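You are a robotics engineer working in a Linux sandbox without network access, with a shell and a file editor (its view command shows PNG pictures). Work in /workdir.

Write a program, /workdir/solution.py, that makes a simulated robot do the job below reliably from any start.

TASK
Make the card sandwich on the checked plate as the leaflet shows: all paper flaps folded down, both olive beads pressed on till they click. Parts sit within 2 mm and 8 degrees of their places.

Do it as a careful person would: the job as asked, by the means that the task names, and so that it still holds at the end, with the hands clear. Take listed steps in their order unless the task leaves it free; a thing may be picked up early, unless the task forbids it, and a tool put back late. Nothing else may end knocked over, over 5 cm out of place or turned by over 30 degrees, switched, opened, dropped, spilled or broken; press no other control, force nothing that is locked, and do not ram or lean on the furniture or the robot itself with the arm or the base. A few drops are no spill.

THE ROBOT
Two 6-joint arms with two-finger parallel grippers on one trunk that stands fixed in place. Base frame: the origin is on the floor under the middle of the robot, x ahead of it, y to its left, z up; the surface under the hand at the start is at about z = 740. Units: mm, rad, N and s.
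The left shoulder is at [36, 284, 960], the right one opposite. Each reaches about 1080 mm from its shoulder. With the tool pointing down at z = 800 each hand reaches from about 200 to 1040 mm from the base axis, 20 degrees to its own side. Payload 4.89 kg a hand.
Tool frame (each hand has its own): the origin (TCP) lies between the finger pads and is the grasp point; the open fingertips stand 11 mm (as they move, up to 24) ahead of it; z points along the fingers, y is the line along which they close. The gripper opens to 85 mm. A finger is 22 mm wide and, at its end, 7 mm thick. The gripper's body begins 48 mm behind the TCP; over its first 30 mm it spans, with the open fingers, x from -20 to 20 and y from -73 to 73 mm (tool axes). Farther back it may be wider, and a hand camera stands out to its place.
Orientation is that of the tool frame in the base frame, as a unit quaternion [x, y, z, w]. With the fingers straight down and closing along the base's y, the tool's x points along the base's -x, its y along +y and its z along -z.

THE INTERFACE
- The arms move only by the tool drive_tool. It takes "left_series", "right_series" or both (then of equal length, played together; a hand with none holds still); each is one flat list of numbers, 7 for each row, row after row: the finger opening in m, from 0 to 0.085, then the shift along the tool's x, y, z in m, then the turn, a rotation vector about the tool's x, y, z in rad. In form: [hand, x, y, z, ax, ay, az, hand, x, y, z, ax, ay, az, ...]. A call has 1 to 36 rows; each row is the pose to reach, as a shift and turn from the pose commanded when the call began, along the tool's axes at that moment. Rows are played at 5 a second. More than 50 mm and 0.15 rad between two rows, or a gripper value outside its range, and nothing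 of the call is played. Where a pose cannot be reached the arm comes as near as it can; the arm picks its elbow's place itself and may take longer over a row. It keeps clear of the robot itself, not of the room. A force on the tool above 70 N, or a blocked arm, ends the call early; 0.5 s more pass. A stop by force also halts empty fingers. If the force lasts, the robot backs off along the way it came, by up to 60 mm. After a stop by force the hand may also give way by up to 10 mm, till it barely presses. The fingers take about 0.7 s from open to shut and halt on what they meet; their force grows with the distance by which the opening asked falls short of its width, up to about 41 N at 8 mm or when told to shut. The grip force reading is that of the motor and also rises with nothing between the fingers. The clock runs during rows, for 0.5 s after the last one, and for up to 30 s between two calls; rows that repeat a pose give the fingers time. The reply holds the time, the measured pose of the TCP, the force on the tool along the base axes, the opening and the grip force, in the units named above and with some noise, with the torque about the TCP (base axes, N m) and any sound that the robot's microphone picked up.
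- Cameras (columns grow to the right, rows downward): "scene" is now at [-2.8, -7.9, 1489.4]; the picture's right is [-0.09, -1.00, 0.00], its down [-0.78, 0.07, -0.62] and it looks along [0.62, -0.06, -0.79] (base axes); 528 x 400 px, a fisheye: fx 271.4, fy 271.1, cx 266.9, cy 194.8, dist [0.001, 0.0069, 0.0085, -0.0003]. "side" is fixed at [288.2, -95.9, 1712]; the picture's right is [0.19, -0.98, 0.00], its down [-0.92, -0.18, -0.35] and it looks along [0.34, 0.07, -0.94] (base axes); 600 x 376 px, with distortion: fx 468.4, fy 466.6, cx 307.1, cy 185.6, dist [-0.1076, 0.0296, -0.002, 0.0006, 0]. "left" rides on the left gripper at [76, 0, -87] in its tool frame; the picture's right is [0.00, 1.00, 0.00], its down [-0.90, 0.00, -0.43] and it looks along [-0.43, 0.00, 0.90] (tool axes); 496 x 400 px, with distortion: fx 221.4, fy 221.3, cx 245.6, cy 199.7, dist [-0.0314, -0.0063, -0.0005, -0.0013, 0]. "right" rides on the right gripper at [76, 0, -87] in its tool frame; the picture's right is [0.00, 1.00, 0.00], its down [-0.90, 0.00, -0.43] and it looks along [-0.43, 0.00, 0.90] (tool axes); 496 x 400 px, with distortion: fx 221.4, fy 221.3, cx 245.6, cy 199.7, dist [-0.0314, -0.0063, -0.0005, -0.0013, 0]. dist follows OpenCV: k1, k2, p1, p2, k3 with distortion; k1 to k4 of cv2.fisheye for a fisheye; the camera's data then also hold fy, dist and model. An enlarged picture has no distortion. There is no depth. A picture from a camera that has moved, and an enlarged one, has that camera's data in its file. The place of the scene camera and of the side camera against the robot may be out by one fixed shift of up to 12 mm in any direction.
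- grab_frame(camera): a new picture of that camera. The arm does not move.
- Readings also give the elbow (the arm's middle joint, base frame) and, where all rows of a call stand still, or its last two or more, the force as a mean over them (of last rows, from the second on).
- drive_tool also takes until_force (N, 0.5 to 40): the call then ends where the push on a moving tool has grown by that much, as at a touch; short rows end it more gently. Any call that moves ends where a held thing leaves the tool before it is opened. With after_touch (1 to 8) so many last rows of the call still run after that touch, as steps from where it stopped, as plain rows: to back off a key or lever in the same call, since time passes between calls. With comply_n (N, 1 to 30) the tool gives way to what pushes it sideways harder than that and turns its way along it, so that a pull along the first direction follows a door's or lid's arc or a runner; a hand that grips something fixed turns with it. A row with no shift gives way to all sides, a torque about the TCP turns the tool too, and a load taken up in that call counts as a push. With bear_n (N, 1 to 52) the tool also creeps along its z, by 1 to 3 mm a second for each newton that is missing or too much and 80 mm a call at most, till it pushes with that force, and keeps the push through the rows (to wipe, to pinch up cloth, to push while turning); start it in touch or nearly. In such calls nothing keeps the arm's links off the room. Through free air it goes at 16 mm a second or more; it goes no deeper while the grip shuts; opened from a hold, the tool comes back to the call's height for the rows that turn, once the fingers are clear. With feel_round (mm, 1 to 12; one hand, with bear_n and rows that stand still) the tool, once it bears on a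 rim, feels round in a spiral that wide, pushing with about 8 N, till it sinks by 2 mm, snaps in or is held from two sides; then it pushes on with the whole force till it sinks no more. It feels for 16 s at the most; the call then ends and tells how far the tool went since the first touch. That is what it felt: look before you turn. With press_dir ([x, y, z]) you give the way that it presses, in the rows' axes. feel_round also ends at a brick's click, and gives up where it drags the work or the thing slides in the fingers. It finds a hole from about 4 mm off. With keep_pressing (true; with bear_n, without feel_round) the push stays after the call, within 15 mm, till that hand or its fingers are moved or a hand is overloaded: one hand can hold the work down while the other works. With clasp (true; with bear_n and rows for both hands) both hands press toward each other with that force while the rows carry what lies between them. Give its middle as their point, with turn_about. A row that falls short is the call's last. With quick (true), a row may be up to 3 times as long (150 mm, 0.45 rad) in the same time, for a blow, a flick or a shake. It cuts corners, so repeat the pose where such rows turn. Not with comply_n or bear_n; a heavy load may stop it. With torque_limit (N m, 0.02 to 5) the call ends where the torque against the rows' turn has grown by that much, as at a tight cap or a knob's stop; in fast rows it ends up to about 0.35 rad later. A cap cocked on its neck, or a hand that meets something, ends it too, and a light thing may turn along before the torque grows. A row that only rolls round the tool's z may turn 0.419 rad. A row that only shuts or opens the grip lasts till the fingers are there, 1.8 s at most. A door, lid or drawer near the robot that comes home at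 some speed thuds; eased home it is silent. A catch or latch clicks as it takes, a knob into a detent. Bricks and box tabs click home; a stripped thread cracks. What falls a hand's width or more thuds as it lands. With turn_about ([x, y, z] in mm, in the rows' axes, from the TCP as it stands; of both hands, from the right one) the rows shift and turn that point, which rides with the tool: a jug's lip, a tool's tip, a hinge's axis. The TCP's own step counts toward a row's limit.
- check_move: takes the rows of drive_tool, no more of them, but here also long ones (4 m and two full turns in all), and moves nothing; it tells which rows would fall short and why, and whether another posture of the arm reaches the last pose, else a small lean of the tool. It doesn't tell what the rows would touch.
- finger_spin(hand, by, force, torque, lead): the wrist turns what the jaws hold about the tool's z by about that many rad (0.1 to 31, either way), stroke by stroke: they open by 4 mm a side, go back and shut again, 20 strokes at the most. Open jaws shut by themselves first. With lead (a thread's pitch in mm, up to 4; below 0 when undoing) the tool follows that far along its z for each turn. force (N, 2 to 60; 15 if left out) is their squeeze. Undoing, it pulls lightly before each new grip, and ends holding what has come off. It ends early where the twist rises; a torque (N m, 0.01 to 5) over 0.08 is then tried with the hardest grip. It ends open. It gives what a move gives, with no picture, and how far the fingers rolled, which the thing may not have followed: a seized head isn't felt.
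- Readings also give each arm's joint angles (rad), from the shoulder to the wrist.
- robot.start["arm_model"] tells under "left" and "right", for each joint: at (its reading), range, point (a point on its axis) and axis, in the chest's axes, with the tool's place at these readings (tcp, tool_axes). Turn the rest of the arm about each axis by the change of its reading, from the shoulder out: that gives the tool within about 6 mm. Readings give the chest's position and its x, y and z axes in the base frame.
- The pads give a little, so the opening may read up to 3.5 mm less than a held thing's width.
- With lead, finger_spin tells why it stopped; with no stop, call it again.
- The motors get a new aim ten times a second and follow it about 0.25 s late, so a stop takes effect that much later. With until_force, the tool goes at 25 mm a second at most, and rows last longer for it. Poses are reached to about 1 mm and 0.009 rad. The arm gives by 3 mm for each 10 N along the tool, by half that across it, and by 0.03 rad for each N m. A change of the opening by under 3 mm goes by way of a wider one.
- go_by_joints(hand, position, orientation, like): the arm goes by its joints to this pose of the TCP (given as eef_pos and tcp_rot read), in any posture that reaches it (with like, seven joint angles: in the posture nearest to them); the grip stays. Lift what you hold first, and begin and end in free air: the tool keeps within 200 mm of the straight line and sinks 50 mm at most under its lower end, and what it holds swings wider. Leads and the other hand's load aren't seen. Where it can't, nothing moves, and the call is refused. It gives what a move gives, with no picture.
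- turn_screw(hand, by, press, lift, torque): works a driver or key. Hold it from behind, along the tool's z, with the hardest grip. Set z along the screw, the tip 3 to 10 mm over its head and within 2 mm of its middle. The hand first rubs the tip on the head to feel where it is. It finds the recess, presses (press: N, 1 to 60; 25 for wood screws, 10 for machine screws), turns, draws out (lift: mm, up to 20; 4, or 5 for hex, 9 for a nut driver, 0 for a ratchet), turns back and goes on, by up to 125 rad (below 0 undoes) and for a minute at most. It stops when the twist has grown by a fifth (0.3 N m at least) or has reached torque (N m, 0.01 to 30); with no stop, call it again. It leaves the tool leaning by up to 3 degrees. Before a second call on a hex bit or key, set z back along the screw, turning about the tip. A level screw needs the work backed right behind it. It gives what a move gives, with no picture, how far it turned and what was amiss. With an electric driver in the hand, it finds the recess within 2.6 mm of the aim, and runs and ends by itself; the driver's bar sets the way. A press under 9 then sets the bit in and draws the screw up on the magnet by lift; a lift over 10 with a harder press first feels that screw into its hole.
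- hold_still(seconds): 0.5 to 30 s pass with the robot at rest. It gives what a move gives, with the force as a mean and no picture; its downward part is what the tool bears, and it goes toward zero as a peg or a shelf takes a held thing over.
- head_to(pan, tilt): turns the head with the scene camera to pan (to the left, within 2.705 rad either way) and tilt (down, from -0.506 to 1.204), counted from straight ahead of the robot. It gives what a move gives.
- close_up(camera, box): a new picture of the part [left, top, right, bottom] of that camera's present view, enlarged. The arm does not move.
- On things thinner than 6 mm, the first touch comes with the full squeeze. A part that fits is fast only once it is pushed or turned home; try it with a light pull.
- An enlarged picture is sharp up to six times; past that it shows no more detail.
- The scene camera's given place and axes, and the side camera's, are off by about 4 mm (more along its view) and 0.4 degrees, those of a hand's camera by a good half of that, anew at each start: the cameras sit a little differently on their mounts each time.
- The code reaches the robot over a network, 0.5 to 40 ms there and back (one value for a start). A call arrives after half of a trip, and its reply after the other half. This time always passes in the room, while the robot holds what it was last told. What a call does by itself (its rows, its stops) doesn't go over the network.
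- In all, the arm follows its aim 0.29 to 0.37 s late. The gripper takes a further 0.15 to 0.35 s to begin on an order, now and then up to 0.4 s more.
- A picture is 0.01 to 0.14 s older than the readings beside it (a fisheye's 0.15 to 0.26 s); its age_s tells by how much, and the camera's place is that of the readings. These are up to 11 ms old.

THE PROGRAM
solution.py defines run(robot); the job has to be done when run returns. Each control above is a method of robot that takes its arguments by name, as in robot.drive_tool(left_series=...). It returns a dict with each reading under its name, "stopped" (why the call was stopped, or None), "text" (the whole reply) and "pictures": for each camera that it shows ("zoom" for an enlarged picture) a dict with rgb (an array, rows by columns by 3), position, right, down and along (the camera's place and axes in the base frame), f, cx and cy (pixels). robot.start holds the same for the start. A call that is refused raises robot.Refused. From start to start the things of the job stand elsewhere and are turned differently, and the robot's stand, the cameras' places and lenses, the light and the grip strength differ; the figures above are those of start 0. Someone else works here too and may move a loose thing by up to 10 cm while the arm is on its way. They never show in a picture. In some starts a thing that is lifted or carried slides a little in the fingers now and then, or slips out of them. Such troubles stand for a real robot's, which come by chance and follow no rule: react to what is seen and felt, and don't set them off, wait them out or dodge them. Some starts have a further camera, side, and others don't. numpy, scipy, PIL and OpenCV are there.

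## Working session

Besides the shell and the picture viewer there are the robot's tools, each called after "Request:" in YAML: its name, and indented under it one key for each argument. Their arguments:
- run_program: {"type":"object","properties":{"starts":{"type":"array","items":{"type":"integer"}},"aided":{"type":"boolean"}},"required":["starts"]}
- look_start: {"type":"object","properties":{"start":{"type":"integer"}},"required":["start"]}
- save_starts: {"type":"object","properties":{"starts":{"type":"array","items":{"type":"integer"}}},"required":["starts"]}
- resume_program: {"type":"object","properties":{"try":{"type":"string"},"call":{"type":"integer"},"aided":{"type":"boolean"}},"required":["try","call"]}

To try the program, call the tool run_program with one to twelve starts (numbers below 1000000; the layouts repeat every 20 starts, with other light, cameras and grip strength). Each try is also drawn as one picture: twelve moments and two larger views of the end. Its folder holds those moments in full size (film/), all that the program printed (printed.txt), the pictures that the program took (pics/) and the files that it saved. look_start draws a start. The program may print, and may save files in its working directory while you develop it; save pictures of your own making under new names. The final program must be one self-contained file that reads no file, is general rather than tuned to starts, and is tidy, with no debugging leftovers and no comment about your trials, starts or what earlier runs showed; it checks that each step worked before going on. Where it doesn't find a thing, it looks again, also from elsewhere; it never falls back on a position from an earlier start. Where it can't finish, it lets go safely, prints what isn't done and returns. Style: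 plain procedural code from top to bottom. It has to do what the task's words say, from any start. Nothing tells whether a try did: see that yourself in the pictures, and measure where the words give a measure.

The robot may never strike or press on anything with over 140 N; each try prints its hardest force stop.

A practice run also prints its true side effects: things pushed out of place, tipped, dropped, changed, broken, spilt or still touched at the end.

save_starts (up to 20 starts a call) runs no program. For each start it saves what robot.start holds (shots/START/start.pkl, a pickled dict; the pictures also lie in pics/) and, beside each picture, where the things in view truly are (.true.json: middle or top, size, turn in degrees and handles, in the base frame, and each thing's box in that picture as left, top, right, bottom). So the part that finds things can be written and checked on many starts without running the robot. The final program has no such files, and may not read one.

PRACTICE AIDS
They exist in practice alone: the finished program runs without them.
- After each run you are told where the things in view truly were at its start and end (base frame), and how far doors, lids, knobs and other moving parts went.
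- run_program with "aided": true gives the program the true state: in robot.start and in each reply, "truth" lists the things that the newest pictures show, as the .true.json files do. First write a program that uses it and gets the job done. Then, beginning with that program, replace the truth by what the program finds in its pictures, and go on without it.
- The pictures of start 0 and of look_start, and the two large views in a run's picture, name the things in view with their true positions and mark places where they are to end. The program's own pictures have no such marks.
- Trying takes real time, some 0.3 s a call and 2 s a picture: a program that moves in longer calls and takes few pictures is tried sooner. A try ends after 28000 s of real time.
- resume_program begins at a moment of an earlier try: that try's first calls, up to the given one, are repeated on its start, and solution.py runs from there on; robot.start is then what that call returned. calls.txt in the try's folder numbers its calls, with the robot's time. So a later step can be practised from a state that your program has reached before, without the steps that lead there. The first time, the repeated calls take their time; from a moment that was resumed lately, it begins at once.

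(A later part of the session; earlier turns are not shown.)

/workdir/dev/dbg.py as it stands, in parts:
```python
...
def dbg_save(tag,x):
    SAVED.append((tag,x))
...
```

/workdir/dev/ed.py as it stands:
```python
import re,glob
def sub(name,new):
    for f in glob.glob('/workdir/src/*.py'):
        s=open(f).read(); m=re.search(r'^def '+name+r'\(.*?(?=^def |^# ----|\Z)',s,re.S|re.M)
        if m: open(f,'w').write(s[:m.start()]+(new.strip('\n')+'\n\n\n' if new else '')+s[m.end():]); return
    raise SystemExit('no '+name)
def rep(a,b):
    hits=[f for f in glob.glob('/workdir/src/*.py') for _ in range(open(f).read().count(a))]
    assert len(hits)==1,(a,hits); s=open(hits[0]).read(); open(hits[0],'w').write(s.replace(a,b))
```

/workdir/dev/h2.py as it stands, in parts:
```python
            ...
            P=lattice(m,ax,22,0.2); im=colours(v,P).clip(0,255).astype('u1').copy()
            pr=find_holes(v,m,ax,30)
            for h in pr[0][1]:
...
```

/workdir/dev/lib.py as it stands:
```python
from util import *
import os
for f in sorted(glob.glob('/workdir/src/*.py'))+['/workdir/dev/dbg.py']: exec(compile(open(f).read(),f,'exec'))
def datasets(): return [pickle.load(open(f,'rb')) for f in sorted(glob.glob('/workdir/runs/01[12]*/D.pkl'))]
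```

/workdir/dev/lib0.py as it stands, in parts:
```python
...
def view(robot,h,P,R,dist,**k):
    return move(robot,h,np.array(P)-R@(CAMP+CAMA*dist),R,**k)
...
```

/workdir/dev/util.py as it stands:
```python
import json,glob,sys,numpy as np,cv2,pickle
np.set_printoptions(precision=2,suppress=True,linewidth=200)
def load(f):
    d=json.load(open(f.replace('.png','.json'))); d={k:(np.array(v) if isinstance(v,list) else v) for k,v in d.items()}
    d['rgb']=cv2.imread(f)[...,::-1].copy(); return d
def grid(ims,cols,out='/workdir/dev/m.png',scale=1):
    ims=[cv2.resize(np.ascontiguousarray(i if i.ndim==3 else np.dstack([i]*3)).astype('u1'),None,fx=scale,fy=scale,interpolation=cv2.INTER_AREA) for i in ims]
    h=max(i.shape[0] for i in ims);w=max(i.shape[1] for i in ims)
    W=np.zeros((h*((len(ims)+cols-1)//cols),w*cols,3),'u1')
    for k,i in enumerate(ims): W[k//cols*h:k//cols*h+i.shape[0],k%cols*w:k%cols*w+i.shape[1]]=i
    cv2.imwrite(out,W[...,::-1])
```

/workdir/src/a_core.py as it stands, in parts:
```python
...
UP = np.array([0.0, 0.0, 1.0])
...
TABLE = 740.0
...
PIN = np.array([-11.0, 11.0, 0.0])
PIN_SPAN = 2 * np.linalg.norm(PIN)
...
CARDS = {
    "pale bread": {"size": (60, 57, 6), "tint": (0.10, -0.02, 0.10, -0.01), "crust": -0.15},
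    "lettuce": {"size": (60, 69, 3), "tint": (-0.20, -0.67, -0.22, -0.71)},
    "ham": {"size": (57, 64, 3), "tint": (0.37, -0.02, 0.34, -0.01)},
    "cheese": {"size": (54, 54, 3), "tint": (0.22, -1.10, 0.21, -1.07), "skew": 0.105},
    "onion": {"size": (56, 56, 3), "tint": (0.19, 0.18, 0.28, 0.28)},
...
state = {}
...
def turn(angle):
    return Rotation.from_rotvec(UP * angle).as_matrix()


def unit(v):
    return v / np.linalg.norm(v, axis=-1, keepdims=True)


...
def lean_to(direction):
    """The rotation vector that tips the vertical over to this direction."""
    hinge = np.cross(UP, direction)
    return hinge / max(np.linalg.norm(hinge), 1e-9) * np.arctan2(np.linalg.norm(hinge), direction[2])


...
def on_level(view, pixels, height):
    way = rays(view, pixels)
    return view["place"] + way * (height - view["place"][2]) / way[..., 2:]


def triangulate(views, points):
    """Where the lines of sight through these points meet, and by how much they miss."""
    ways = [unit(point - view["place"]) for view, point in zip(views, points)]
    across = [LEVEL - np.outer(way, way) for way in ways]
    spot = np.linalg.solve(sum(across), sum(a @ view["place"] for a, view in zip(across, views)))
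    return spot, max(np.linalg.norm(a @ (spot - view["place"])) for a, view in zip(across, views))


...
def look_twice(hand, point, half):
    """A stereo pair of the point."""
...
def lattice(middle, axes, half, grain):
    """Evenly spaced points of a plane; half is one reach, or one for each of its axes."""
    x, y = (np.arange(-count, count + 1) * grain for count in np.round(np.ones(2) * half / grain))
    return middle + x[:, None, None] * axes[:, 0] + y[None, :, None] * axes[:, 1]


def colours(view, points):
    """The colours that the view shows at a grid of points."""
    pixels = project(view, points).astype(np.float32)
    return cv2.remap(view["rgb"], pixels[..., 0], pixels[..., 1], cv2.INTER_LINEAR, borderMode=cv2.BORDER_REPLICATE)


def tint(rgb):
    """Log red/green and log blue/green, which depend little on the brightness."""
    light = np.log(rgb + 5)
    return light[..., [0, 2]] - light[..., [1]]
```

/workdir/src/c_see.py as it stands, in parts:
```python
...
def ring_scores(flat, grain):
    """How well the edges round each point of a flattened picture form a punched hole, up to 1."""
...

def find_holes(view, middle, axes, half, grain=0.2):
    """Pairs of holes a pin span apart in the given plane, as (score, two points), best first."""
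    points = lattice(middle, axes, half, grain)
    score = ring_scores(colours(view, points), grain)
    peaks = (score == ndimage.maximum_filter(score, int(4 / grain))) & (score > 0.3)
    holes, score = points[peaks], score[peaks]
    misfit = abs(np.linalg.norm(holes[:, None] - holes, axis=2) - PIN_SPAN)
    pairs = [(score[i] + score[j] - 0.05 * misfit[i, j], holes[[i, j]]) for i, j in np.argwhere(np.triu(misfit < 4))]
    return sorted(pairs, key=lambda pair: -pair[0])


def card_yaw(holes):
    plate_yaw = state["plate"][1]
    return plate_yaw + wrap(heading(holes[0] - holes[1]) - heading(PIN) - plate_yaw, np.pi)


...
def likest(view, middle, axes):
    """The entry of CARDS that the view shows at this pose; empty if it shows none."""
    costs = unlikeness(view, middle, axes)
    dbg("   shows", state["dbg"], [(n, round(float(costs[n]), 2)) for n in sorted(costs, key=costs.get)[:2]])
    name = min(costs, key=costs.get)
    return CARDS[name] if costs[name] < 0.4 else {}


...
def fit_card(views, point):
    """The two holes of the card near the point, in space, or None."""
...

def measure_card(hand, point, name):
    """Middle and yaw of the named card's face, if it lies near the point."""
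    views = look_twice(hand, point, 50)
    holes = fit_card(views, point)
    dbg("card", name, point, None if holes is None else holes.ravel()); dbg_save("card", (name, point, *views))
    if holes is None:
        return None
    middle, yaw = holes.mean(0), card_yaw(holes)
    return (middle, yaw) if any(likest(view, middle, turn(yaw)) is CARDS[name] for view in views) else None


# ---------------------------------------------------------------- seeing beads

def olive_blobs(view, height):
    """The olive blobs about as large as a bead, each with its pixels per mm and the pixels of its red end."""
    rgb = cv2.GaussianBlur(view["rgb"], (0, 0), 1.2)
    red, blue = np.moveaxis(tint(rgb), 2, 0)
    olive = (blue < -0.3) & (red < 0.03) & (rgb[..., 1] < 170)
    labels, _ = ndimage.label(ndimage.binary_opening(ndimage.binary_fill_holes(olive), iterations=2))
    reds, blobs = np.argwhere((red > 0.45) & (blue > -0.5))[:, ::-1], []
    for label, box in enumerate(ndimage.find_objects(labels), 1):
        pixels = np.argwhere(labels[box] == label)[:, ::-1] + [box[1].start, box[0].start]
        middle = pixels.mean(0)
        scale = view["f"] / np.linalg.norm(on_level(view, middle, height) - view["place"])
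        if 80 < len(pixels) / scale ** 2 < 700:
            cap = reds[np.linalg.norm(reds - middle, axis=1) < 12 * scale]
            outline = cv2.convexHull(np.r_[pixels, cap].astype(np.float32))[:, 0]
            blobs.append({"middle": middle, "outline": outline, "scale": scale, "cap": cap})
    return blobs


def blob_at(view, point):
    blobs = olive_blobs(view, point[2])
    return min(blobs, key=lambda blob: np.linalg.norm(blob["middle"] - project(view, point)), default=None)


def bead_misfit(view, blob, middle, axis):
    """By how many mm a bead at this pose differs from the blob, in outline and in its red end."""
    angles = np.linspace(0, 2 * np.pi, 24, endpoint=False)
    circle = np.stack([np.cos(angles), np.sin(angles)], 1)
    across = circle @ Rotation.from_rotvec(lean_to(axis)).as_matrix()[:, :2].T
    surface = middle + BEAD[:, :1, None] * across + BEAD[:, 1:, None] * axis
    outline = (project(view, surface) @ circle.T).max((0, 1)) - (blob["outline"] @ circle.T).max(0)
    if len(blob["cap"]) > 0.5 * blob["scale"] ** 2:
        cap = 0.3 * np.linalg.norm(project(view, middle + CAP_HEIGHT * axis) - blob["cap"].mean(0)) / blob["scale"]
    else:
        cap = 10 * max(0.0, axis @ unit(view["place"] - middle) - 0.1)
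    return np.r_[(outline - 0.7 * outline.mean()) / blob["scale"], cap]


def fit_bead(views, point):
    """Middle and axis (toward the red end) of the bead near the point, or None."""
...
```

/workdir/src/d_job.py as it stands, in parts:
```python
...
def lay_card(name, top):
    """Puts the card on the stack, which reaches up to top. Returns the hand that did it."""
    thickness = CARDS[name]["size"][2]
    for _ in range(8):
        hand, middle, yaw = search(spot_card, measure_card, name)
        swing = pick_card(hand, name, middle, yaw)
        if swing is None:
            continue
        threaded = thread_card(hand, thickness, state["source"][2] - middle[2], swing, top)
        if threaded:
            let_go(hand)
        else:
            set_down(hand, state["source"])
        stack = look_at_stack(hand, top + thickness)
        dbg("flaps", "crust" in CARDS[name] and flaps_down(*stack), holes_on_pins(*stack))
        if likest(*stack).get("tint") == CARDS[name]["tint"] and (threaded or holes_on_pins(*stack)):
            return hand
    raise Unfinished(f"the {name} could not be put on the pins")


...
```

View /workdir/dev/m.png

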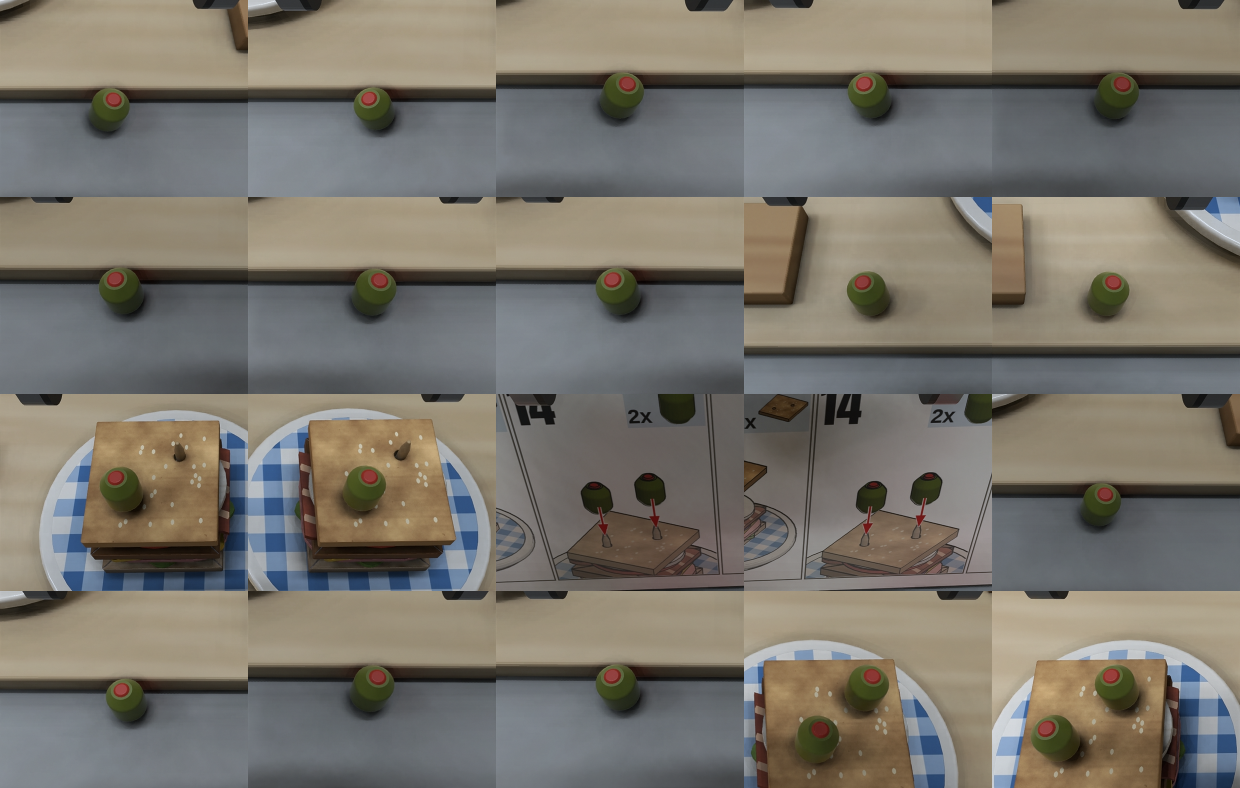

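```bash
cd /workdir/dev; cat > b1.py <<'E'
from lib import *
def f4(v): return dict(v,rgb=v['rgb'].astype('f4'))
ims=[]
import builtins
dbg=lambda *a:None
for f in sorted(glob.glob('/workdir/runs/0*/saved.pkl')):
    S=pickle.load(open(f,'rb'))
    for t,x in S:
        if t!='bead': continue
        p,*vs=x; vs=[f4(v) for v in vs]
        r=fit_bead(vs,p)
        bl=[blob_at(v,p) for v in vs]
        print(f.split('/')[3],p,None if r is None else np.r_[r], [b and round(len(b['cap'])/b['scale']**2) for b in bl])
        v,b=vs[1],bl[1]
        if b:
            im=v['rgb'].clip(0,255).astype('u1').copy(); im[b['cap'][:,1],b['cap'][:,0],2]=255
            cv2.polylines(im,[b['outline'].astype('i4')],True,(0,255,255),1)
            c=b['middle'].astype(int); ims.append(cv2.getRectSubPix(im,(150,150),(float(c[0]),float(c[1])))[::-1,::-1])
grid(ims,8)
E
python b1.py
```

```text
[0] blob [569.49  -5.54 765.68] [568.12  -8.58 751.34] 0.043 [30, 30]
[0] cap [567.97  -8.76 750.76] [-0.14 -0.18  8.93] 0.169
015_start5 [569.49  -5.54 765.68] [567.97  -8.76 750.76   0.     0.     1.  ] [30, 30]
[0] blob [ 576.66 -190.61  765.68] [ 574.86 -186.45  749.42] 0.031 [3, 0]
[0] bead [ 575.63 -185.85  747.87    0.16    0.97    0.18] 0.17 0.052
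015_start5 [ 576.66 -190.61  765.68] [ 575.63 -185.85  747.87    0.16    0.97    0.18] [3, 0]
[0] blob [505.05 -84.82 748.18] [502.14 -86.26 749.93] 0.237 [7, 0]
[0] bead [502.85 -85.61 748.33  -0.05   1.     0.08] 0.212 0.035
015_start5 [505.05 -84.82 748.18] [502.85 -85.61 748.33  -0.05   1.     0.08] [7, 0]
[0] blob [726.17 -95.73 819.24] [726.07 -95.29 823.22] 0.009 [35, 35]
[0] cap [726.1  -95.37 820.05] [ 0.03 -0.08  6.34] 0.074
015_start5 [726.17 -95.73 819.24] [726.1  -95.37 820.05   0.     0.     1.  ] [35, 35]
[0] blob [ 778.2  -254.74  764.73] [ 789.38 -253.36  750.3 ] 0.263 [30, 29]
[0] cap [ 789.12 -253.54  749.74] [-0.25 -0.17  8.94] 0.193
018_start29 [ 778.2  -254.74  764.73] [ 789.12 -253.54  749.74    0.      0.      1.  ] [30, 29]
[0] blob [ 789.12 -253.54  749.74] [ 792.67 -254.78  744.13] 0.017 [32, 32]
[0] cap [ 793.2  -255.15  742.89] [ 0.53 -0.36  8.26] 0.045
018_start29 [ 789.12 -253.54  749.74] [ 793.2  -255.15  742.89    0.      0.      1.  ] [32, 32]
[0] blob [ 778.2  -254.74  764.73] [ 789.23 -253.26  750.39] 0.129 [30, 30]
[0] cap [ 788.94 -253.46  749.93] [-0.29 -0.2   9.05] 0.015
019_start29 [ 778.2  -254.74  764.73] [ 788.94 -253.46  749.93    0.      0.      1.  ] [30, 30]
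[0] blob [798.63 -58.12 764.73] [810.46 -49.63 748.44] 0.19 [3, 3]
[0] bead [809.9  -49.62 747.82  -0.95   0.02  -0.3 ] 0.218 0.036
019_start29 [798.63 -58.12 764.73] [809.9  -49.62 747.82  -0.95   0.02  -0.3 ] [3, 3]
[0] blob [ 429.92 -124.78  747.23] [ 426.4  -130.29  749.14] 0.129 [9, 0]
[0] bead [ 427.04 -129.56  747.75   -0.01    1.      0.04] 0.2 0.053
019_start29 [ 429.92 -124.78  747.23] [ 427.04 -129.56  747.75   -0.01    1.      0.04] [9, 0]
[0] blob [626.25 -95.59 818.23] [626.12 -95.47 822.59] 0.186 [35, 35]
[0] cap [626.09 -95.55 819.44] [-0.03 -0.08  6.34] 0.079
019_start29 [626.25 -95.59 818.23] [626.09 -95.55 819.44   0.     0.     1.  ] [35, 35]
[0] blob [626.25 -95.59 818.23] [626.68 -95.41 821.92] 0.124 [35, 35]
[0] cap [626.69 -95.49 818.71] [ 0.01 -0.08  6.29] 0.017
019_start29 [626.25 -95.59 818.23] [626.69 -95.49 818.71   0.     0.     1.  ] [35, 35]
[0] blob [626.25 -95.59 818.23] [626.61 -95.22 822.58] 0.047 [35, 35]
[0] cap [626.61 -95.26 819.25] [ 0.01 -0.04  6.17] 0.107
019_start29 [626.25 -95.59 818.23] [626.61 -95.26 819.25   0.     0.     1.  ] [35, 35]
[0] blob [626.25 -95.59 818.23] [626.49 -95.54 822.53] 0.109 [35, 35]
[0] cap [626.48 -95.63 819.36] [-0.01 -0.09  6.33] 0.032
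019_start29 [626.25 -95.59 818.23] [626.48 -95.63 819.36   0.     0.     1.  ] [35, 35]
[0] blob [ 505.59 -207.05  764.53] [ 505.68 -203.    750.7 ] 0.178 [30, 40]
[0] cap [ 508.19 -204.32  744.77] [ 2.51 -1.32  3.56] 0.345
[0] bead [ 507.06 -203.47  747.93   -0.2     0.09    0.98] 0.547 -0.039
020_start24 [ 505.59 -207.05  764.53] [ 507.06 -203.47  747.93   -0.2     0.09    0.98] [30, 40]
[0] blob [ 507.06 -203.47  747.93] [ 505.55 -202.91  750.34] 0.058 [35, 47]
[0] cap [ 508.02 -204.38  744.93] [ 2.47 -1.47  4.09] 0.158
020_start24 [ 507.06 -203.47  747.93] [ 508.02 -204.38  744.93    0.      0.      1.  ] [35, 47]
[0] blob [ 508.02 -204.38  744.93] [ 505.59 -202.92  750.5 ] 0.033 [37, 50]
[0] cap [ 508.07 -204.31  745.23] [ 2.48 -1.4   4.23] 0.086
020_start24 [ 508.02 -204.38  744.93] [ 508.07 -204.31  745.23    0.      0.      1.  ] [37, 50]
[0] blob [ 508.07 -204.31  745.23] [ 505.47 -202.75  751.04] 0.202 [36, 52]
[0] cap [ 508.3  -204.42  744.78] [ 2.83 -1.67  3.24] 0.259
[0] bead [ 507.65 -203.83  747.23    0.53   -0.39   -0.76] 0.619 -0.007
020_start24 [ 508.07 -204.31  745.23] None [36, 52]
[0] blob [533.94 -42.68 764.53] [534.17 -43.29 761.64] 0.077 [33, 32]
[0] cap [534.39 -43.46 761.46] [ 0.22 -0.17  9.32] 0.108
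020_start24 [533.94 -42.68 764.53] [534.39 -43.46 761.46   0.     0.     1.  ] [33, 32]
[0] blob [ 600.66 -125.05  818.03] [ 600.85 -125.21  819.97] 0.244 [34, 34]
[0] cap [ 600.85 -125.52  817.5 ] [ 0.01 -0.31  7.02] 0.033
020_start24 [ 600.66 -125.05  818.03] [ 600.85 -125.52  817.5     0.      0.      1.  ] [34, 34]
[0] blob [832.06  22.17 764.53] [817.7   23.32 784.58] 0.179 [20, 19]
[0] cap [816.62  23.28 773.18] [-1.08 -0.04 -1.9 ] 0.09
[0] bead [816.14  23.14 781.39  -0.42   0.01  -0.91] 1.026 0.68
020_start24 [832.06  22.17 764.53] None [20, 19]
[0] blob [ 505.79 -206.88  764.53] [ 505.99 -203.09  750.05] 0.077 [30, 40]
[0] cap [ 508.53 -204.49  744.25] [ 2.54 -1.41  3.7 ] 0.218
[0] bead [ 507.93 -204.07  747.14    0.18   -0.36    0.92] 0.552 0.203
020_start24 [ 505.79 -206.88  764.53] [ 507.93 -204.07  747.14    0.18   -0.36    0.91] [30, 40]
[0] blob [ 508.25 -204.34  746.4 ] [ 505.62 -202.72  750.51] 0.128 [36, 49]
[0] cap [ 508.17 -204.14  745.  ] [ 2.54 -1.42  3.99] 0.247
020_start24 [ 508.25 -204.34  746.4 ] [ 508.17 -204.14  745.      0.      0.      1.  ] [36, 49]
[0] blob [ 622.93 -147.3   818.03] [ 621.87 -145.86  821.75] 0.116 [35, 35]
[0] cap [ 621.85 -145.89  818.57] [-0.03 -0.03  6.33] 0.181
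020_start24 [ 622.93 -147.3   818.03] [ 621.85 -145.89  818.57    0.      0.      1.  ] [35, 35]
[0] blob [523.7  -74.42 765.1 ] [524.47 -76.25 761.27] 0.144 [33, 33]
[0] cap [524.47 -76.34 761.18] [ 0.01 -0.09  9.42] 0.04
020_start34 [523.7  -74.42 765.1 ] [524.47 -76.34 761.18   0.     0.     1.  ] [33, 33]
[0] blob [604.73 -24.07 818.6 ] [604.5  -23.62 820.38] 0.385 [36, 35]
[0] cap [604.5  -23.89 817.79] [ 0.   -0.27  6.91] 0.169
020_start34 [604.73 -24.07 818.6 ] [604.5  -23.89 817.79   0.     0.     1.  ] [36, 35]
[0] blob [ 543.68 -132.19  765.1 ] [ 544.05 -132.2   763.87] 0.146 [33, 34]
[0] cap [ 544.24 -132.47  762.18] [ 0.19 -0.27  7.81] 0.098
020_start34 [ 543.68 -132.19  765.1 ] [ 544.24 -132.47  762.18    0.      0.      1.  ] [33, 34]
[0] blob [626.44 -45.85 818.6 ] [626.34 -45.47 822.61] 0.03 [35, 35]
[0] cap [626.35 -45.46 819.02] [0.01 0.   5.91] 0.028
020_start34 [626.44 -45.85 818.6 ] [626.35 -45.46 819.02   0.     0.     1.  ] [35, 35]
[0] blob [462.98  78.84 764.78] [461.36  73.01 747.4 ] 0.183 [0, 0]
[0] bead [461.76  72.93 746.96   0.85  -0.48   0.24] 0.177 0.117
020_start39 [462.98  78.84 764.78] [461.76  72.93 746.96   0.85  -0.48   0.24] [0, 0]
[0] blob [395.03  47.77 747.28] [392.52  49.16 749.42] 0.008 [6, 0]
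[0] bead [393.24  48.51 747.8   -0.03  -1.     0.07] 0.225 0.11
020_start39 [395.03  47.77 747.28] [393.24  48.51 747.8   -0.03  -1.     0.07] [6, 0]
[0] blob [607.    25.62 818.28] [607.1   26.31 822.4 ] 0.257 [35, 35]
[0] cap [607.04  26.   819.92] [-0.06 -0.31  7.01] 0.008
020_start39 [607.    25.62 818.28] [607.04  26.   819.92   0.     0.     1.  ] [35, 35]
[0] blob [607.04  26.   819.92] [606.94  26.54 820.54] 0.217 [34, 34]
[0] cap [606.95  26.25 817.83] [ 0.01 -0.29  6.78] 0.001
020_start39 [607.04  26.   819.92] [606.95  26.25 817.83   0.     0.     1.  ] [34, 34]
[0] blob [ 758.39 -300.21  764.78] [ 768.13 -305.07  749.75] 0.338 [29, 28]
[0] cap [ 768.2  -305.19  749.64] [ 0.06 -0.12  9.39] 0.063
020_start39 [ 758.39 -300.21  764.78] [ 768.2  -305.19  749.64    0.      0.      1.  ] [29, 28]
[0] blob [628.89   4.55 818.28] [629.35   4.57 821.85] 0.342 [35, 34]
[0] cap [629.2    4.38 819.08] [-0.15 -0.18  6.73] 0.144
020_start39 [628.89   4.55 818.28] [629.2    4.38 819.08   0.     0.     1.  ] [35, 34]
```

View /workdir/dev/m.png

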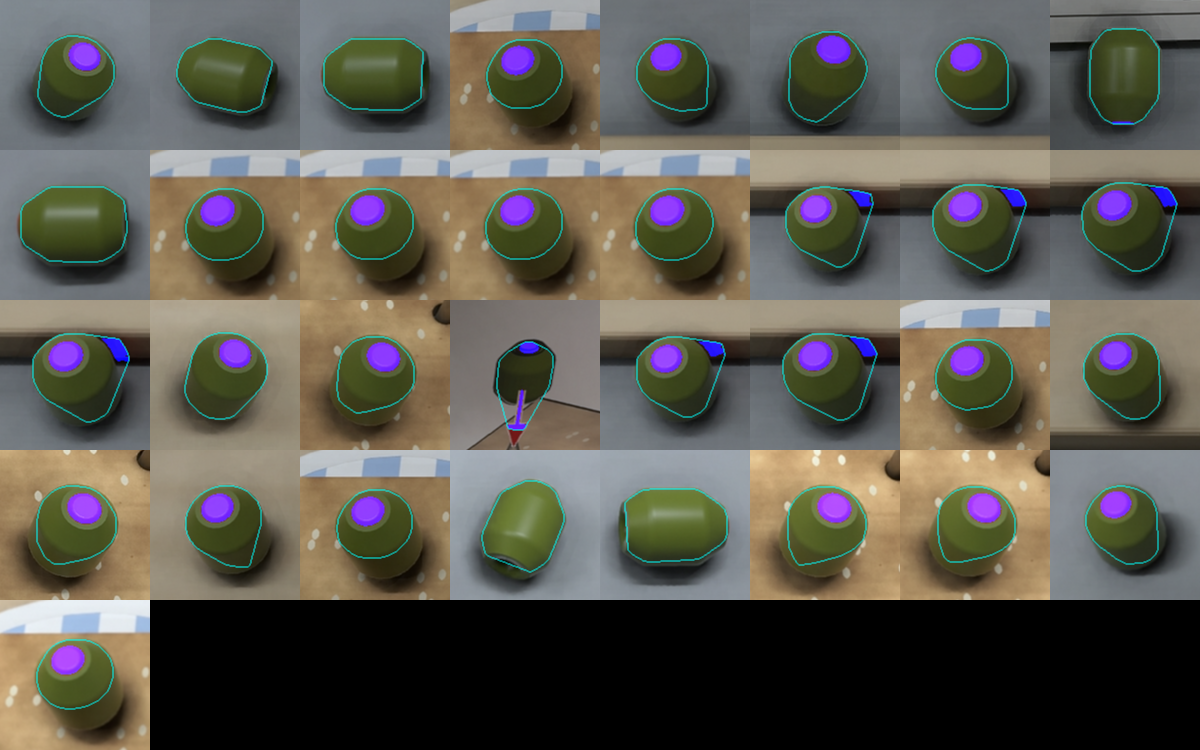

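```bash
cd /workdir/dev; cat >> lib.py <<'E'
def f4(v): return dict(v,rgb=v['rgb'].astype('f4')) if isinstance(v,dict) else v
def hush(): globals()['dbg']=lambda *a:None
def saved(tag,pat='0*'):
    for f in sorted(glob.glob(f'/workdir/runs/{pat}/saved.pkl')):
        for t,x in pickle.load(open(f,'rb')):
            if t==tag: yield f.split('/')[3],(tuple(f4(y) for y in x) if isinstance(x,tuple) else f4(x))
E
cat > b2.py <<'E'
from lib import *
hush()
out=[]
for run,(p,*vs) in saved('bead'):
    for v in vs:
        b=blob_at(v,p)
        if not b or not len(b['cap']): continue
        rgb=cv2.GaussianBlur(v['rgb'],(0,0),1.2); m=np.zeros(rgb.shape[:2],bool); m[b['cap'][:,1],b['cap'][:,0]]=1
        L,n=ndimage.label(m); c=b['middle'].astype(int); g=np.median(rgb[c[1]-25:c[1]+25,c[0]-25:c[0]+25,1])
        s=[(round((L==k).sum()/b['scale']**2,1),np.median(rgb[L==k],0).round().astype(int).tolist()) for k in range(1,n+1)]
        if n>1 or s[0][0]<25: print(run,int(g),str(s).replace('np.float64',''))
E
python b2.py; cat p7.py | head -40
```

```text
015_start5 90 [((3.4), [113, 56, 46])]
015_start5 86 [((6.8), [105, 47, 41])]
019_start29 61 [((2.9), [49, 25, 21])]
019_start29 75 [((2.6), [59, 31, 27])]
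019_start29 92 [((9.0), [101, 45, 38])]
020_start24 68 [((29.5), [141, 62, 54]), ((0.0), [44, 26, 19])]
020_start24 70 [((29.6), [153, 69, 62]), ((10.3), [41, 22, 16])]
020_start24 65 [((35.2), [135, 58, 50]), ((0.0), [42, 25, 18])]
020_start24 68 [((34.7), [149, 67, 59]), ((12.5), [40, 22, 16])]
020_start24 57 [((36.3), [118, 50, 43]), ((0.1), [36, 21, 14]), ((0.4), [36, 21, 14])]
020_start24 59 [((36.4), [131, 57, 51]), ((13.3), [34, 17, 12])]
020_start24 65 [((36.0), [133, 57, 50]), ((0.0), [41, 24, 17])]
020_start24 66 [((36.2), [144, 64, 56]), ((15.7), [39, 19, 14])]
020_start24 33 [((10.5), [86, 34, 32]), ((9.6), [44, 18, 16])]
020_start24 43 [((10.4), [108, 42, 41]), ((8.5), [55, 24, 22])]
020_start24 57 [((29.8), [123, 52, 45]), ((0.3), [35, 20, 15])]
020_start24 68 [((29.8), [148, 66, 59]), ((10.3), [40, 22, 16]), ((0.2), [35, 20, 15])]
020_start24 61 [((36.0), [126, 54, 46]), ((0.1), [38, 22, 17]), ((0.1), [39, 23, 17])]
020_start24 64 [((35.6), [141, 63, 56]), ((13.1), [37, 19, 14])]
020_start39 107 [((6.2), [105, 50, 41])]
from lib import *
for D in datasets():
    W={h:white_point(camera(D['plate'][h]),D['PL']) for h in SIDE}
    bal=lambda v,h: dict(v,rgb=(v['rgb']/W[h]).astype('f4'))
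    for h,tr,vs in D['beads']:
        r=fit_bead([bal(v,h) for v in vs[1:3]],np.array(tr['centre'])); print('grips',(r[0]-D['PL']+[615,-35,765.5]).round(),tr['tilt'],end=' ')
        clear_grip(bal(vs[0],h),*r,24,[])
```

```bash
cd /workdir/dev; cat > e.py <<'E'
from ed import *
sub('olive_blobs','''
def patches(mask):
    """The pixels of each connected patch of the mask."""
    labels, _ = ndimage.label(mask)
    return [np.argwhere(labels[box] == label)[:, ::-1] + [box[1].start, box[0].start]
            for label, box in enumerate(ndimage.find_objects(labels), 1)]


def olive_blobs(view, height):
    """The olive blobs about as large as a bead, each with its pixels per mm and the pixels of its red end."""
    rgb = cv2.GaussianBlur(view["rgb"], (0, 0), 1.2)
    red, blue = np.moveaxis(tint(rgb), 2, 0)
    olive = (blue < -0.3) & (red < 0.03) & (rgb[..., 1] < 170)
    reds, blobs = patches((red > 0.45) & (blue > -0.5)), []
    for pixels in patches(ndimage.binary_opening(ndimage.binary_fill_holes(olive), iterations=2)):
        middle = pixels.mean(0)
        scale = view["f"] / np.linalg.norm(on_level(view, middle, height) - view["place"])
        if 80 < len(pixels) / scale ** 2 < 700:
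            caps = [spot for spot in reds if len(spot) > scale ** 2 and np.hypot(*(spot - middle).T).max() < 14 * scale]
            cap = max(caps, key=lambda spot: rgb[spot[:, 1], spot[:, 0], 0].mean(), default=pixels[:0])
            outline = cv2.convexHull(np.r_[pixels, cap].astype(np.float32))[:, 0]
            blobs.append({"middle": middle, "outline": outline, "scale": scale, "cap": cap})
    return blobs
''')
rep('''if len(blob["cap"]) > 0.5 * blob["scale"] ** 2:''','''if len(blob["cap"]):''')
E
python e.py; cat > b3.py <<'E'
from lib import *
hush()
for run,(p,*vs) in saved('bead',sys.argv[1]):
    r=fit_bead(vs,p)
    if r is None or r[1][2]<1 or '24' in run: print(run,None if r is None else np.r_[r])
E
python b3.py '0*'
cat > c1.py <<'E'
from lib import *
hush()
state['plate']=(np.zeros(3),0.)
def detail(view,points):
    light=np.log(colours(view,points)+25)
    d=cv2.GaussianBlur(light,(0,0),1.0)-cv2.GaussianBlur(light,(0,0),4.0)
    return unit(np.tanh(d/0.03).ravel())
res={}
for run,(name,p,*vs) in saved('card','02*'):
    holes=fit_card(vs,p)
    if holes is None: print(run,name,None); continue
    yaw=card_yaw(holes); line=unit(turn(yaw)@PIN); along=unit(holes[0]-holes[1]); along*=np.sign(along@line)
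    base=Rotation.from_rotvec(np.cross(line,along)).as_matrix()@turn(yaw)
    rolls=np.arange(-40,41,1.); sc=[]
    for r in rolls:
        ax=Rotation.from_rotvec(along*np.radians(r)).as_matrix()@base; P=lattice(holes.mean(0),ax,28,0.5)
        sc.append(detail(vs[0],P)@detail(vs[1],P))
    k=np.argmax(sc); ax=Rotation.from_rotvec(along*np.radians(rolls[k])).as_matrix()@base
    res.setdefault(name,[]).append(f"{np.degrees(lean_to(ax[:,2])[:2]).round()} {sc[k]:.2f}/{max(np.array(sc)[abs(rolls-rolls[k])>8]):.2f}")
for n,v in res.items(): print(n,*v)
E
python c1.py
```

```text
015_start5 [ 575.63 -185.85  747.87    0.16    0.97    0.18]
015_start5 [502.85 -85.61 748.33  -0.05   1.     0.08]
019_start29 [809.9  -49.62 747.82  -0.95   0.02  -0.3 ]
019_start29 [ 427.07 -129.53  747.69   -0.      1.      0.02]
020_start24 [ 505.65 -203.1   749.45    0.      0.      1.  ]
020_start24 [ 505.45 -203.    749.48    0.      0.      1.  ]
020_start24 [ 505.5  -203.01  749.73    0.      0.      1.  ]
020_start24 [ 505.42 -202.87  750.02    0.      0.      1.  ]
020_start24 [534.39 -43.46 761.46   0.     0.     1.  ]
020_start24 [ 600.85 -125.52  817.5     0.      0.      1.  ]
020_start24 None
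020_start24 [ 505.92 -203.2   748.99    0.      0.      1.  ]
020_start24 [ 505.6  -202.81  749.55    0.      0.      1.  ]
020_start24 [ 621.85 -145.89  818.57    0.      0.      1.  ]
020_start39 [461.76  72.93 746.96   0.85  -0.48   0.24]
020_start39 [393.24  48.51 747.8   -0.03  -1.     0.07]
020_start36 bacon None
020_start36 bacon None
020_start36 bacon None
020_start36 bacon None
020_start36 bacon None
020_start36 bacon None
020_start36 bacon None
pale bread [0. 0.] 0.89/0.81 [-0. -0.] 0.86/0.81 [-0. -0.] 0.87/0.78 [ 1. -1.] 0.91/0.82
lettuce [0. 0.] 0.85/0.56 [-0. -0.] 0.81/0.55 [0. 0.] 0.85/0.55 [-0. -0.] 0.75/0.49
ham [-0. -0.] 0.88/0.74 [0. 0.] 0.85/0.70 [-1. -0.] 0.84/0.72 [1. 0.] 0.90/0.75
cheese [-0. -0.] 0.87/0.74 [-0. -0.] 0.83/0.72 [ 1. -1.] 0.83/0.71 [ 1. -1.] 0.83/0.71
onion [-0. -0.] 0.83/0.60 [0. 0.] 0.81/0.59 [1. 0.] 0.78/0.54 [-0. -0.] 0.80/0.59
dark bread [-0. -0.] 0.91/0.78 [ 1. -1.] 0.87/0.78 [ 0. -1.] 0.87/0.77 [ 0. -1.] 0.84/0.74
bacon [ 1. -1.] 0.92/0.85 [ 3. -3.] 0.82/0.79 [-0. -1.] 0.91/0.85 [18. -1.] 0.88/0.83 [19. -1.] 0.86/0.83 [0. 0.] 0.86/0.61 [16. -2.] 0.89/0.83 [16. -0.] 0.94/0.88 [0. 0.] 0.91/0.65 [19. -1.] 0.91/0.85 [18. -3.] 0.83/0.81 [-0. -0.] 0.91/0.67 [18. -3.] 0.88/0.83 [ 1. -1.] 0.93/0.87
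tomato [0. 0.] 0.81/0.66 [ 1. -1.] 0.77/0.61 [-1. -0.] 0.82/0.67
egg [ 1. -1.] 0.90/0.77 [ 1. -0.] 0.88/0.73 [ 0. -1.] 0.93/0.77
seeded bread [0. 0.] 0.97/0.68 [0. 0.] 0.96/0.68 [-0. -0.] 0.83/0.60
```

```bash
cd /workdir; grep -h -A1 "flaps" runs/020_start*/log.txt runs/018*/log.txt | grep shows | sed 's/.*)) //' | sort | tr '\n' ' ' | sed "s/[(')]//g"; cd dev; cat > e.py <<'E'
from ed import *
sub('find_holes','''
def find_holes(view, middle, axes, half, grain=0.2):
    """Pairs of holes a pin span apart in the given plane, as (score, two points), best first."""
    points = lattice(middle, axes, half, grain)
    score = ring_scores(colours(view, points), grain)
    peaks = (score == ndimage.maximum_filter(score, int(4 / grain))) & (score > 0.3)
    sides = [(np.roll(score, 1, k)[peaks], np.roll(score, -1, k)[peaks]) for k in (0, 1)]
    holes, score = points[peaks], score[peaks]
    for axis, (before, after) in zip(axes.T, sides):
        holes += np.outer((after - before) / (2 * score - before - after + 1e-9), axis * grain / 2)
    misfit = abs(np.linalg.norm(holes[:, None] - holes, axis=2) - PIN_SPAN)
    pairs = [(score[i] + score[j] - 0.05 * misfit[i, j], holes[[i, j]]) for i, j in np.argwhere(np.triu(misfit < 5))]
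    return sorted(pairs, key=lambda pair: -pair[0])
''')
sub('fit_card','''
def fit_holes(views, point):
    """The two holes of the card near the point, in space, or None. Level planes are tried before slanted ones."""
    fits = []
    leans = [np.zeros(3)] + [turn(k * np.pi / 4)[:, 0] * slant for slant in (0.33, 0.66) for k in range(8)]
    for plane in Rotation.from_rotvec(leans).as_matrix():
        for (score, holes), (other_score, others) in itertools.product(*(find_holes(view, point, plane, 48)[:4]
                                                                         for view in views)):
            if (holes[0] - holes[1]) @ (others[0] - others[1]) < 0:
                others = others[::-1]
            spots, misses = zip(*(triangulate(views, pair) for pair in zip(holes, others)))
            misfit = sum(misses) + abs(np.linalg.norm(spots[0] - spots[1]) - PIN_SPAN)
            if misfit < 1.5 and TABLE - 5 < spots[0][2] < TABLE + 100:
                fits.append((score + other_score - 0.3 * misfit, np.array(spots)))
        if any(score > 2.8 for score, _ in fits):
            break
    dbg("holes", [round(float(f[0]), 2) for f in fits])
    return max(fits, key=lambda fit: fit[0])[1] if fits else None


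def card_axes(views, holes):
    """The card's axes: of the planes through its holes, the one on which both views show the same details."""
    def details(view, axes):
        light = np.log(colours(view, lattice(holes.mean(0), axes, 28, 0.5)) + 25)
        return unit(np.tanh((cv2.GaussianBlur(light, (0, 0), 1) - cv2.GaussianBlur(light, (0, 0), 4)) / 0.03).ravel())

    flat, line = turn(card_yaw(holes)), unit(holes[0] - holes[1])
    rising = Rotation.from_rotvec(unit(np.cross(line, UP)) * np.arcsin(line[2])).as_matrix() @ flat
    options = Rotation.from_rotvec(np.outer(np.radians(np.arange(-50, 51)), line)).as_matrix() @ rising
    best = max(options, key=lambda axes: details(views[0], axes) @ details(views[1], axes))
    return best if best[2, 2] < np.cos(0.1) else flat
''')
sub('measure_card','''
def measure_card(hand, point, name):
    """Middle and axes of the named card's face, if it lies near the point."""
    views = look_twice(hand, point, 50)
    holes = fit_holes(views, point)
    dbg("card", name, point, None if holes is None else holes.mean(0)); dbg_save("card", (name, point, *views))
    if holes is None:
        return None
    middle, axes = holes.mean(0), card_axes(views, holes)
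    dbg("lean", np.degrees(lean_to(axes[:, 2])))
    return (middle, axes) if any(likest(view, middle, axes) is CARDS[name] for view in views) else None
''')
E
python e.py; cat > c1.py <<'E'
from lib import *
import lib,time
L=[]; lib.dbg=lambda *a:L.append(a)
state['plate']=(np.zeros(3),0.)
res={}
for run,(name,p,*vs) in saved('card',sys.argv[1]):
    t=time.time(); holes=fit_holes(vs,p)
    if holes is None: print(run,name,None,time.time()-t); continue
    ax=card_axes(vs,holes)
    res.setdefault(name,[]).append(f"{np.degrees(lean_to(ax[:,2])[:2]).round() if ax[2,2]<.9999 else ''}{max(L[-1][1])}/{np.linalg.norm(holes[0]-holes[1]):.2f}")
for n,v in res.items(): print(n,*v)
print(time.time()-t)
E
python c1.py '02*'
```

```text
[bacon, 0.04, ham, 0.35] [bacon, 0.04, ham, 0.35] [bacon, 0.05, ham, 0.34] [bacon, 0.05, ham, 0.35] [cheese, 0.02, lettuce, 0.52] [cheese, 0.04, lettuce, 0.49] [cheese, 0.04, lettuce, 0.49] [cheese, 0.05, lettuce, 0.48] [cheese, 0.05, lettuce, 0.49] [dark bread, 0.04, pale bread, 0.14] [dark bread, 0.04, pale bread, 0.14] [dark bread, 0.04, pale bread, 0.14] [dark bread, 0.05, pale bread, 0.15] [dark bread, 0.05, pale bread, 0.15] [egg, 0.02, cheese, 0.53] [egg, 0.04, cheese, 0.52] [egg, 0.05, cheese, 0.52] [egg, 0.05, cheese, 0.52] [ham, 0.02, bacon, 0.31] [ham, 0.02, bacon, 0.32] [ham, 0.02, bacon, 0.32] [ham, 0.03, bacon, 0.32] [ham, 0.03, bacon, 0.32] [lettuce, 0.03, cheese, 0.41] [lettuce, 0.05, cheese, 0.42] [lettuce, 0.05, cheese, 0.42] [lettuce, 0.05, cheese, 0.42] [lettuce, 0.06, cheese, 0.43] [onion, 0.06, ham, 0.41] [onion, 0.06, ham, 0.42] [onion, 0.07, ham, 0.41] [onion, 0.09, ham, 0.41] [onion, 0.12, ham, 0.4] [pale bread, 0.05, dark bread, 0.1] [pale bread, 0.05, dark bread, 0.15] [pale bread, 0.06, dark bread, 0.13] [pale bread, 0.07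, dark bread, 0.12] [pale bread, 0.07, dark bread, 0.12] [pale bread, 0.31, ham, 0.36] [pale bread, 0.32, ham, 0.36] [pale bread, 0.33, ham, 0.36] [seeded bread, 0.02, bacon, 0.36] [seeded bread, 0.03, bacon, 0.36] [seeded bread, 0.03, bacon, 0.37] [seeded bread, 0.04, bacon, 0.38] [tomato, 0.02, bacon, 0.69] [tomato, 0.03, bacon, 0.69] [tomato, 0.04, bacon, 0.69] [tomato, 0.05, bacon, 0.67] pale bread 3.66/31.22 3.62/30.98 3.67/31.07 3.69/31.07
lettuce 3.54/31.12 3.49/31.19 3.56/30.96 3.44/31.02
ham 3.68/31.18 3.65/31.06 3.64/31.11 3.75/31.13
cheese 3.75/31.16 3.73/31.08 3.72/31.13 3.66/31.07
onion 3.24/31.14 3.18/31.22 3.17/31.21 3.02/31.24
dark bread 3.68/31.07 3.69/31.08 3.65/31.06 3.62/31.09
bacon 2.75/31.18 2.74/31.11 2.75/31.04 [19. -0.]3.12/31.03 [20. -1.]3.08/31.13 [19. -2.]2.84/31.18 3.54/31.07 [17.  0.]3.07/31.05 [16. -0.]3.0/31.15 3.68/31.10 [17.  1.]3.07/31.03 [18. -1.]2.75/31.03 [20. -1.]2.13/30.92 [23. -3.]3.04/31.17 [20. -0.]2.83/31.14 [19.  0.]3.11/31.12 [21. -1.]2.76/30.99 3.61/31.07 [21. -0.]2.26/31.18 [20. -0.]3.16/31.07 2.68/30.97
tomato 3.18/30.83 3.15/30.97 3.16/30.97
egg 3.76/31.15 3.72/31.12 3.8/31.10
seeded bread 3.67/31.18 3.67/31.04 3.52/31.21
0.2875657081604004
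```

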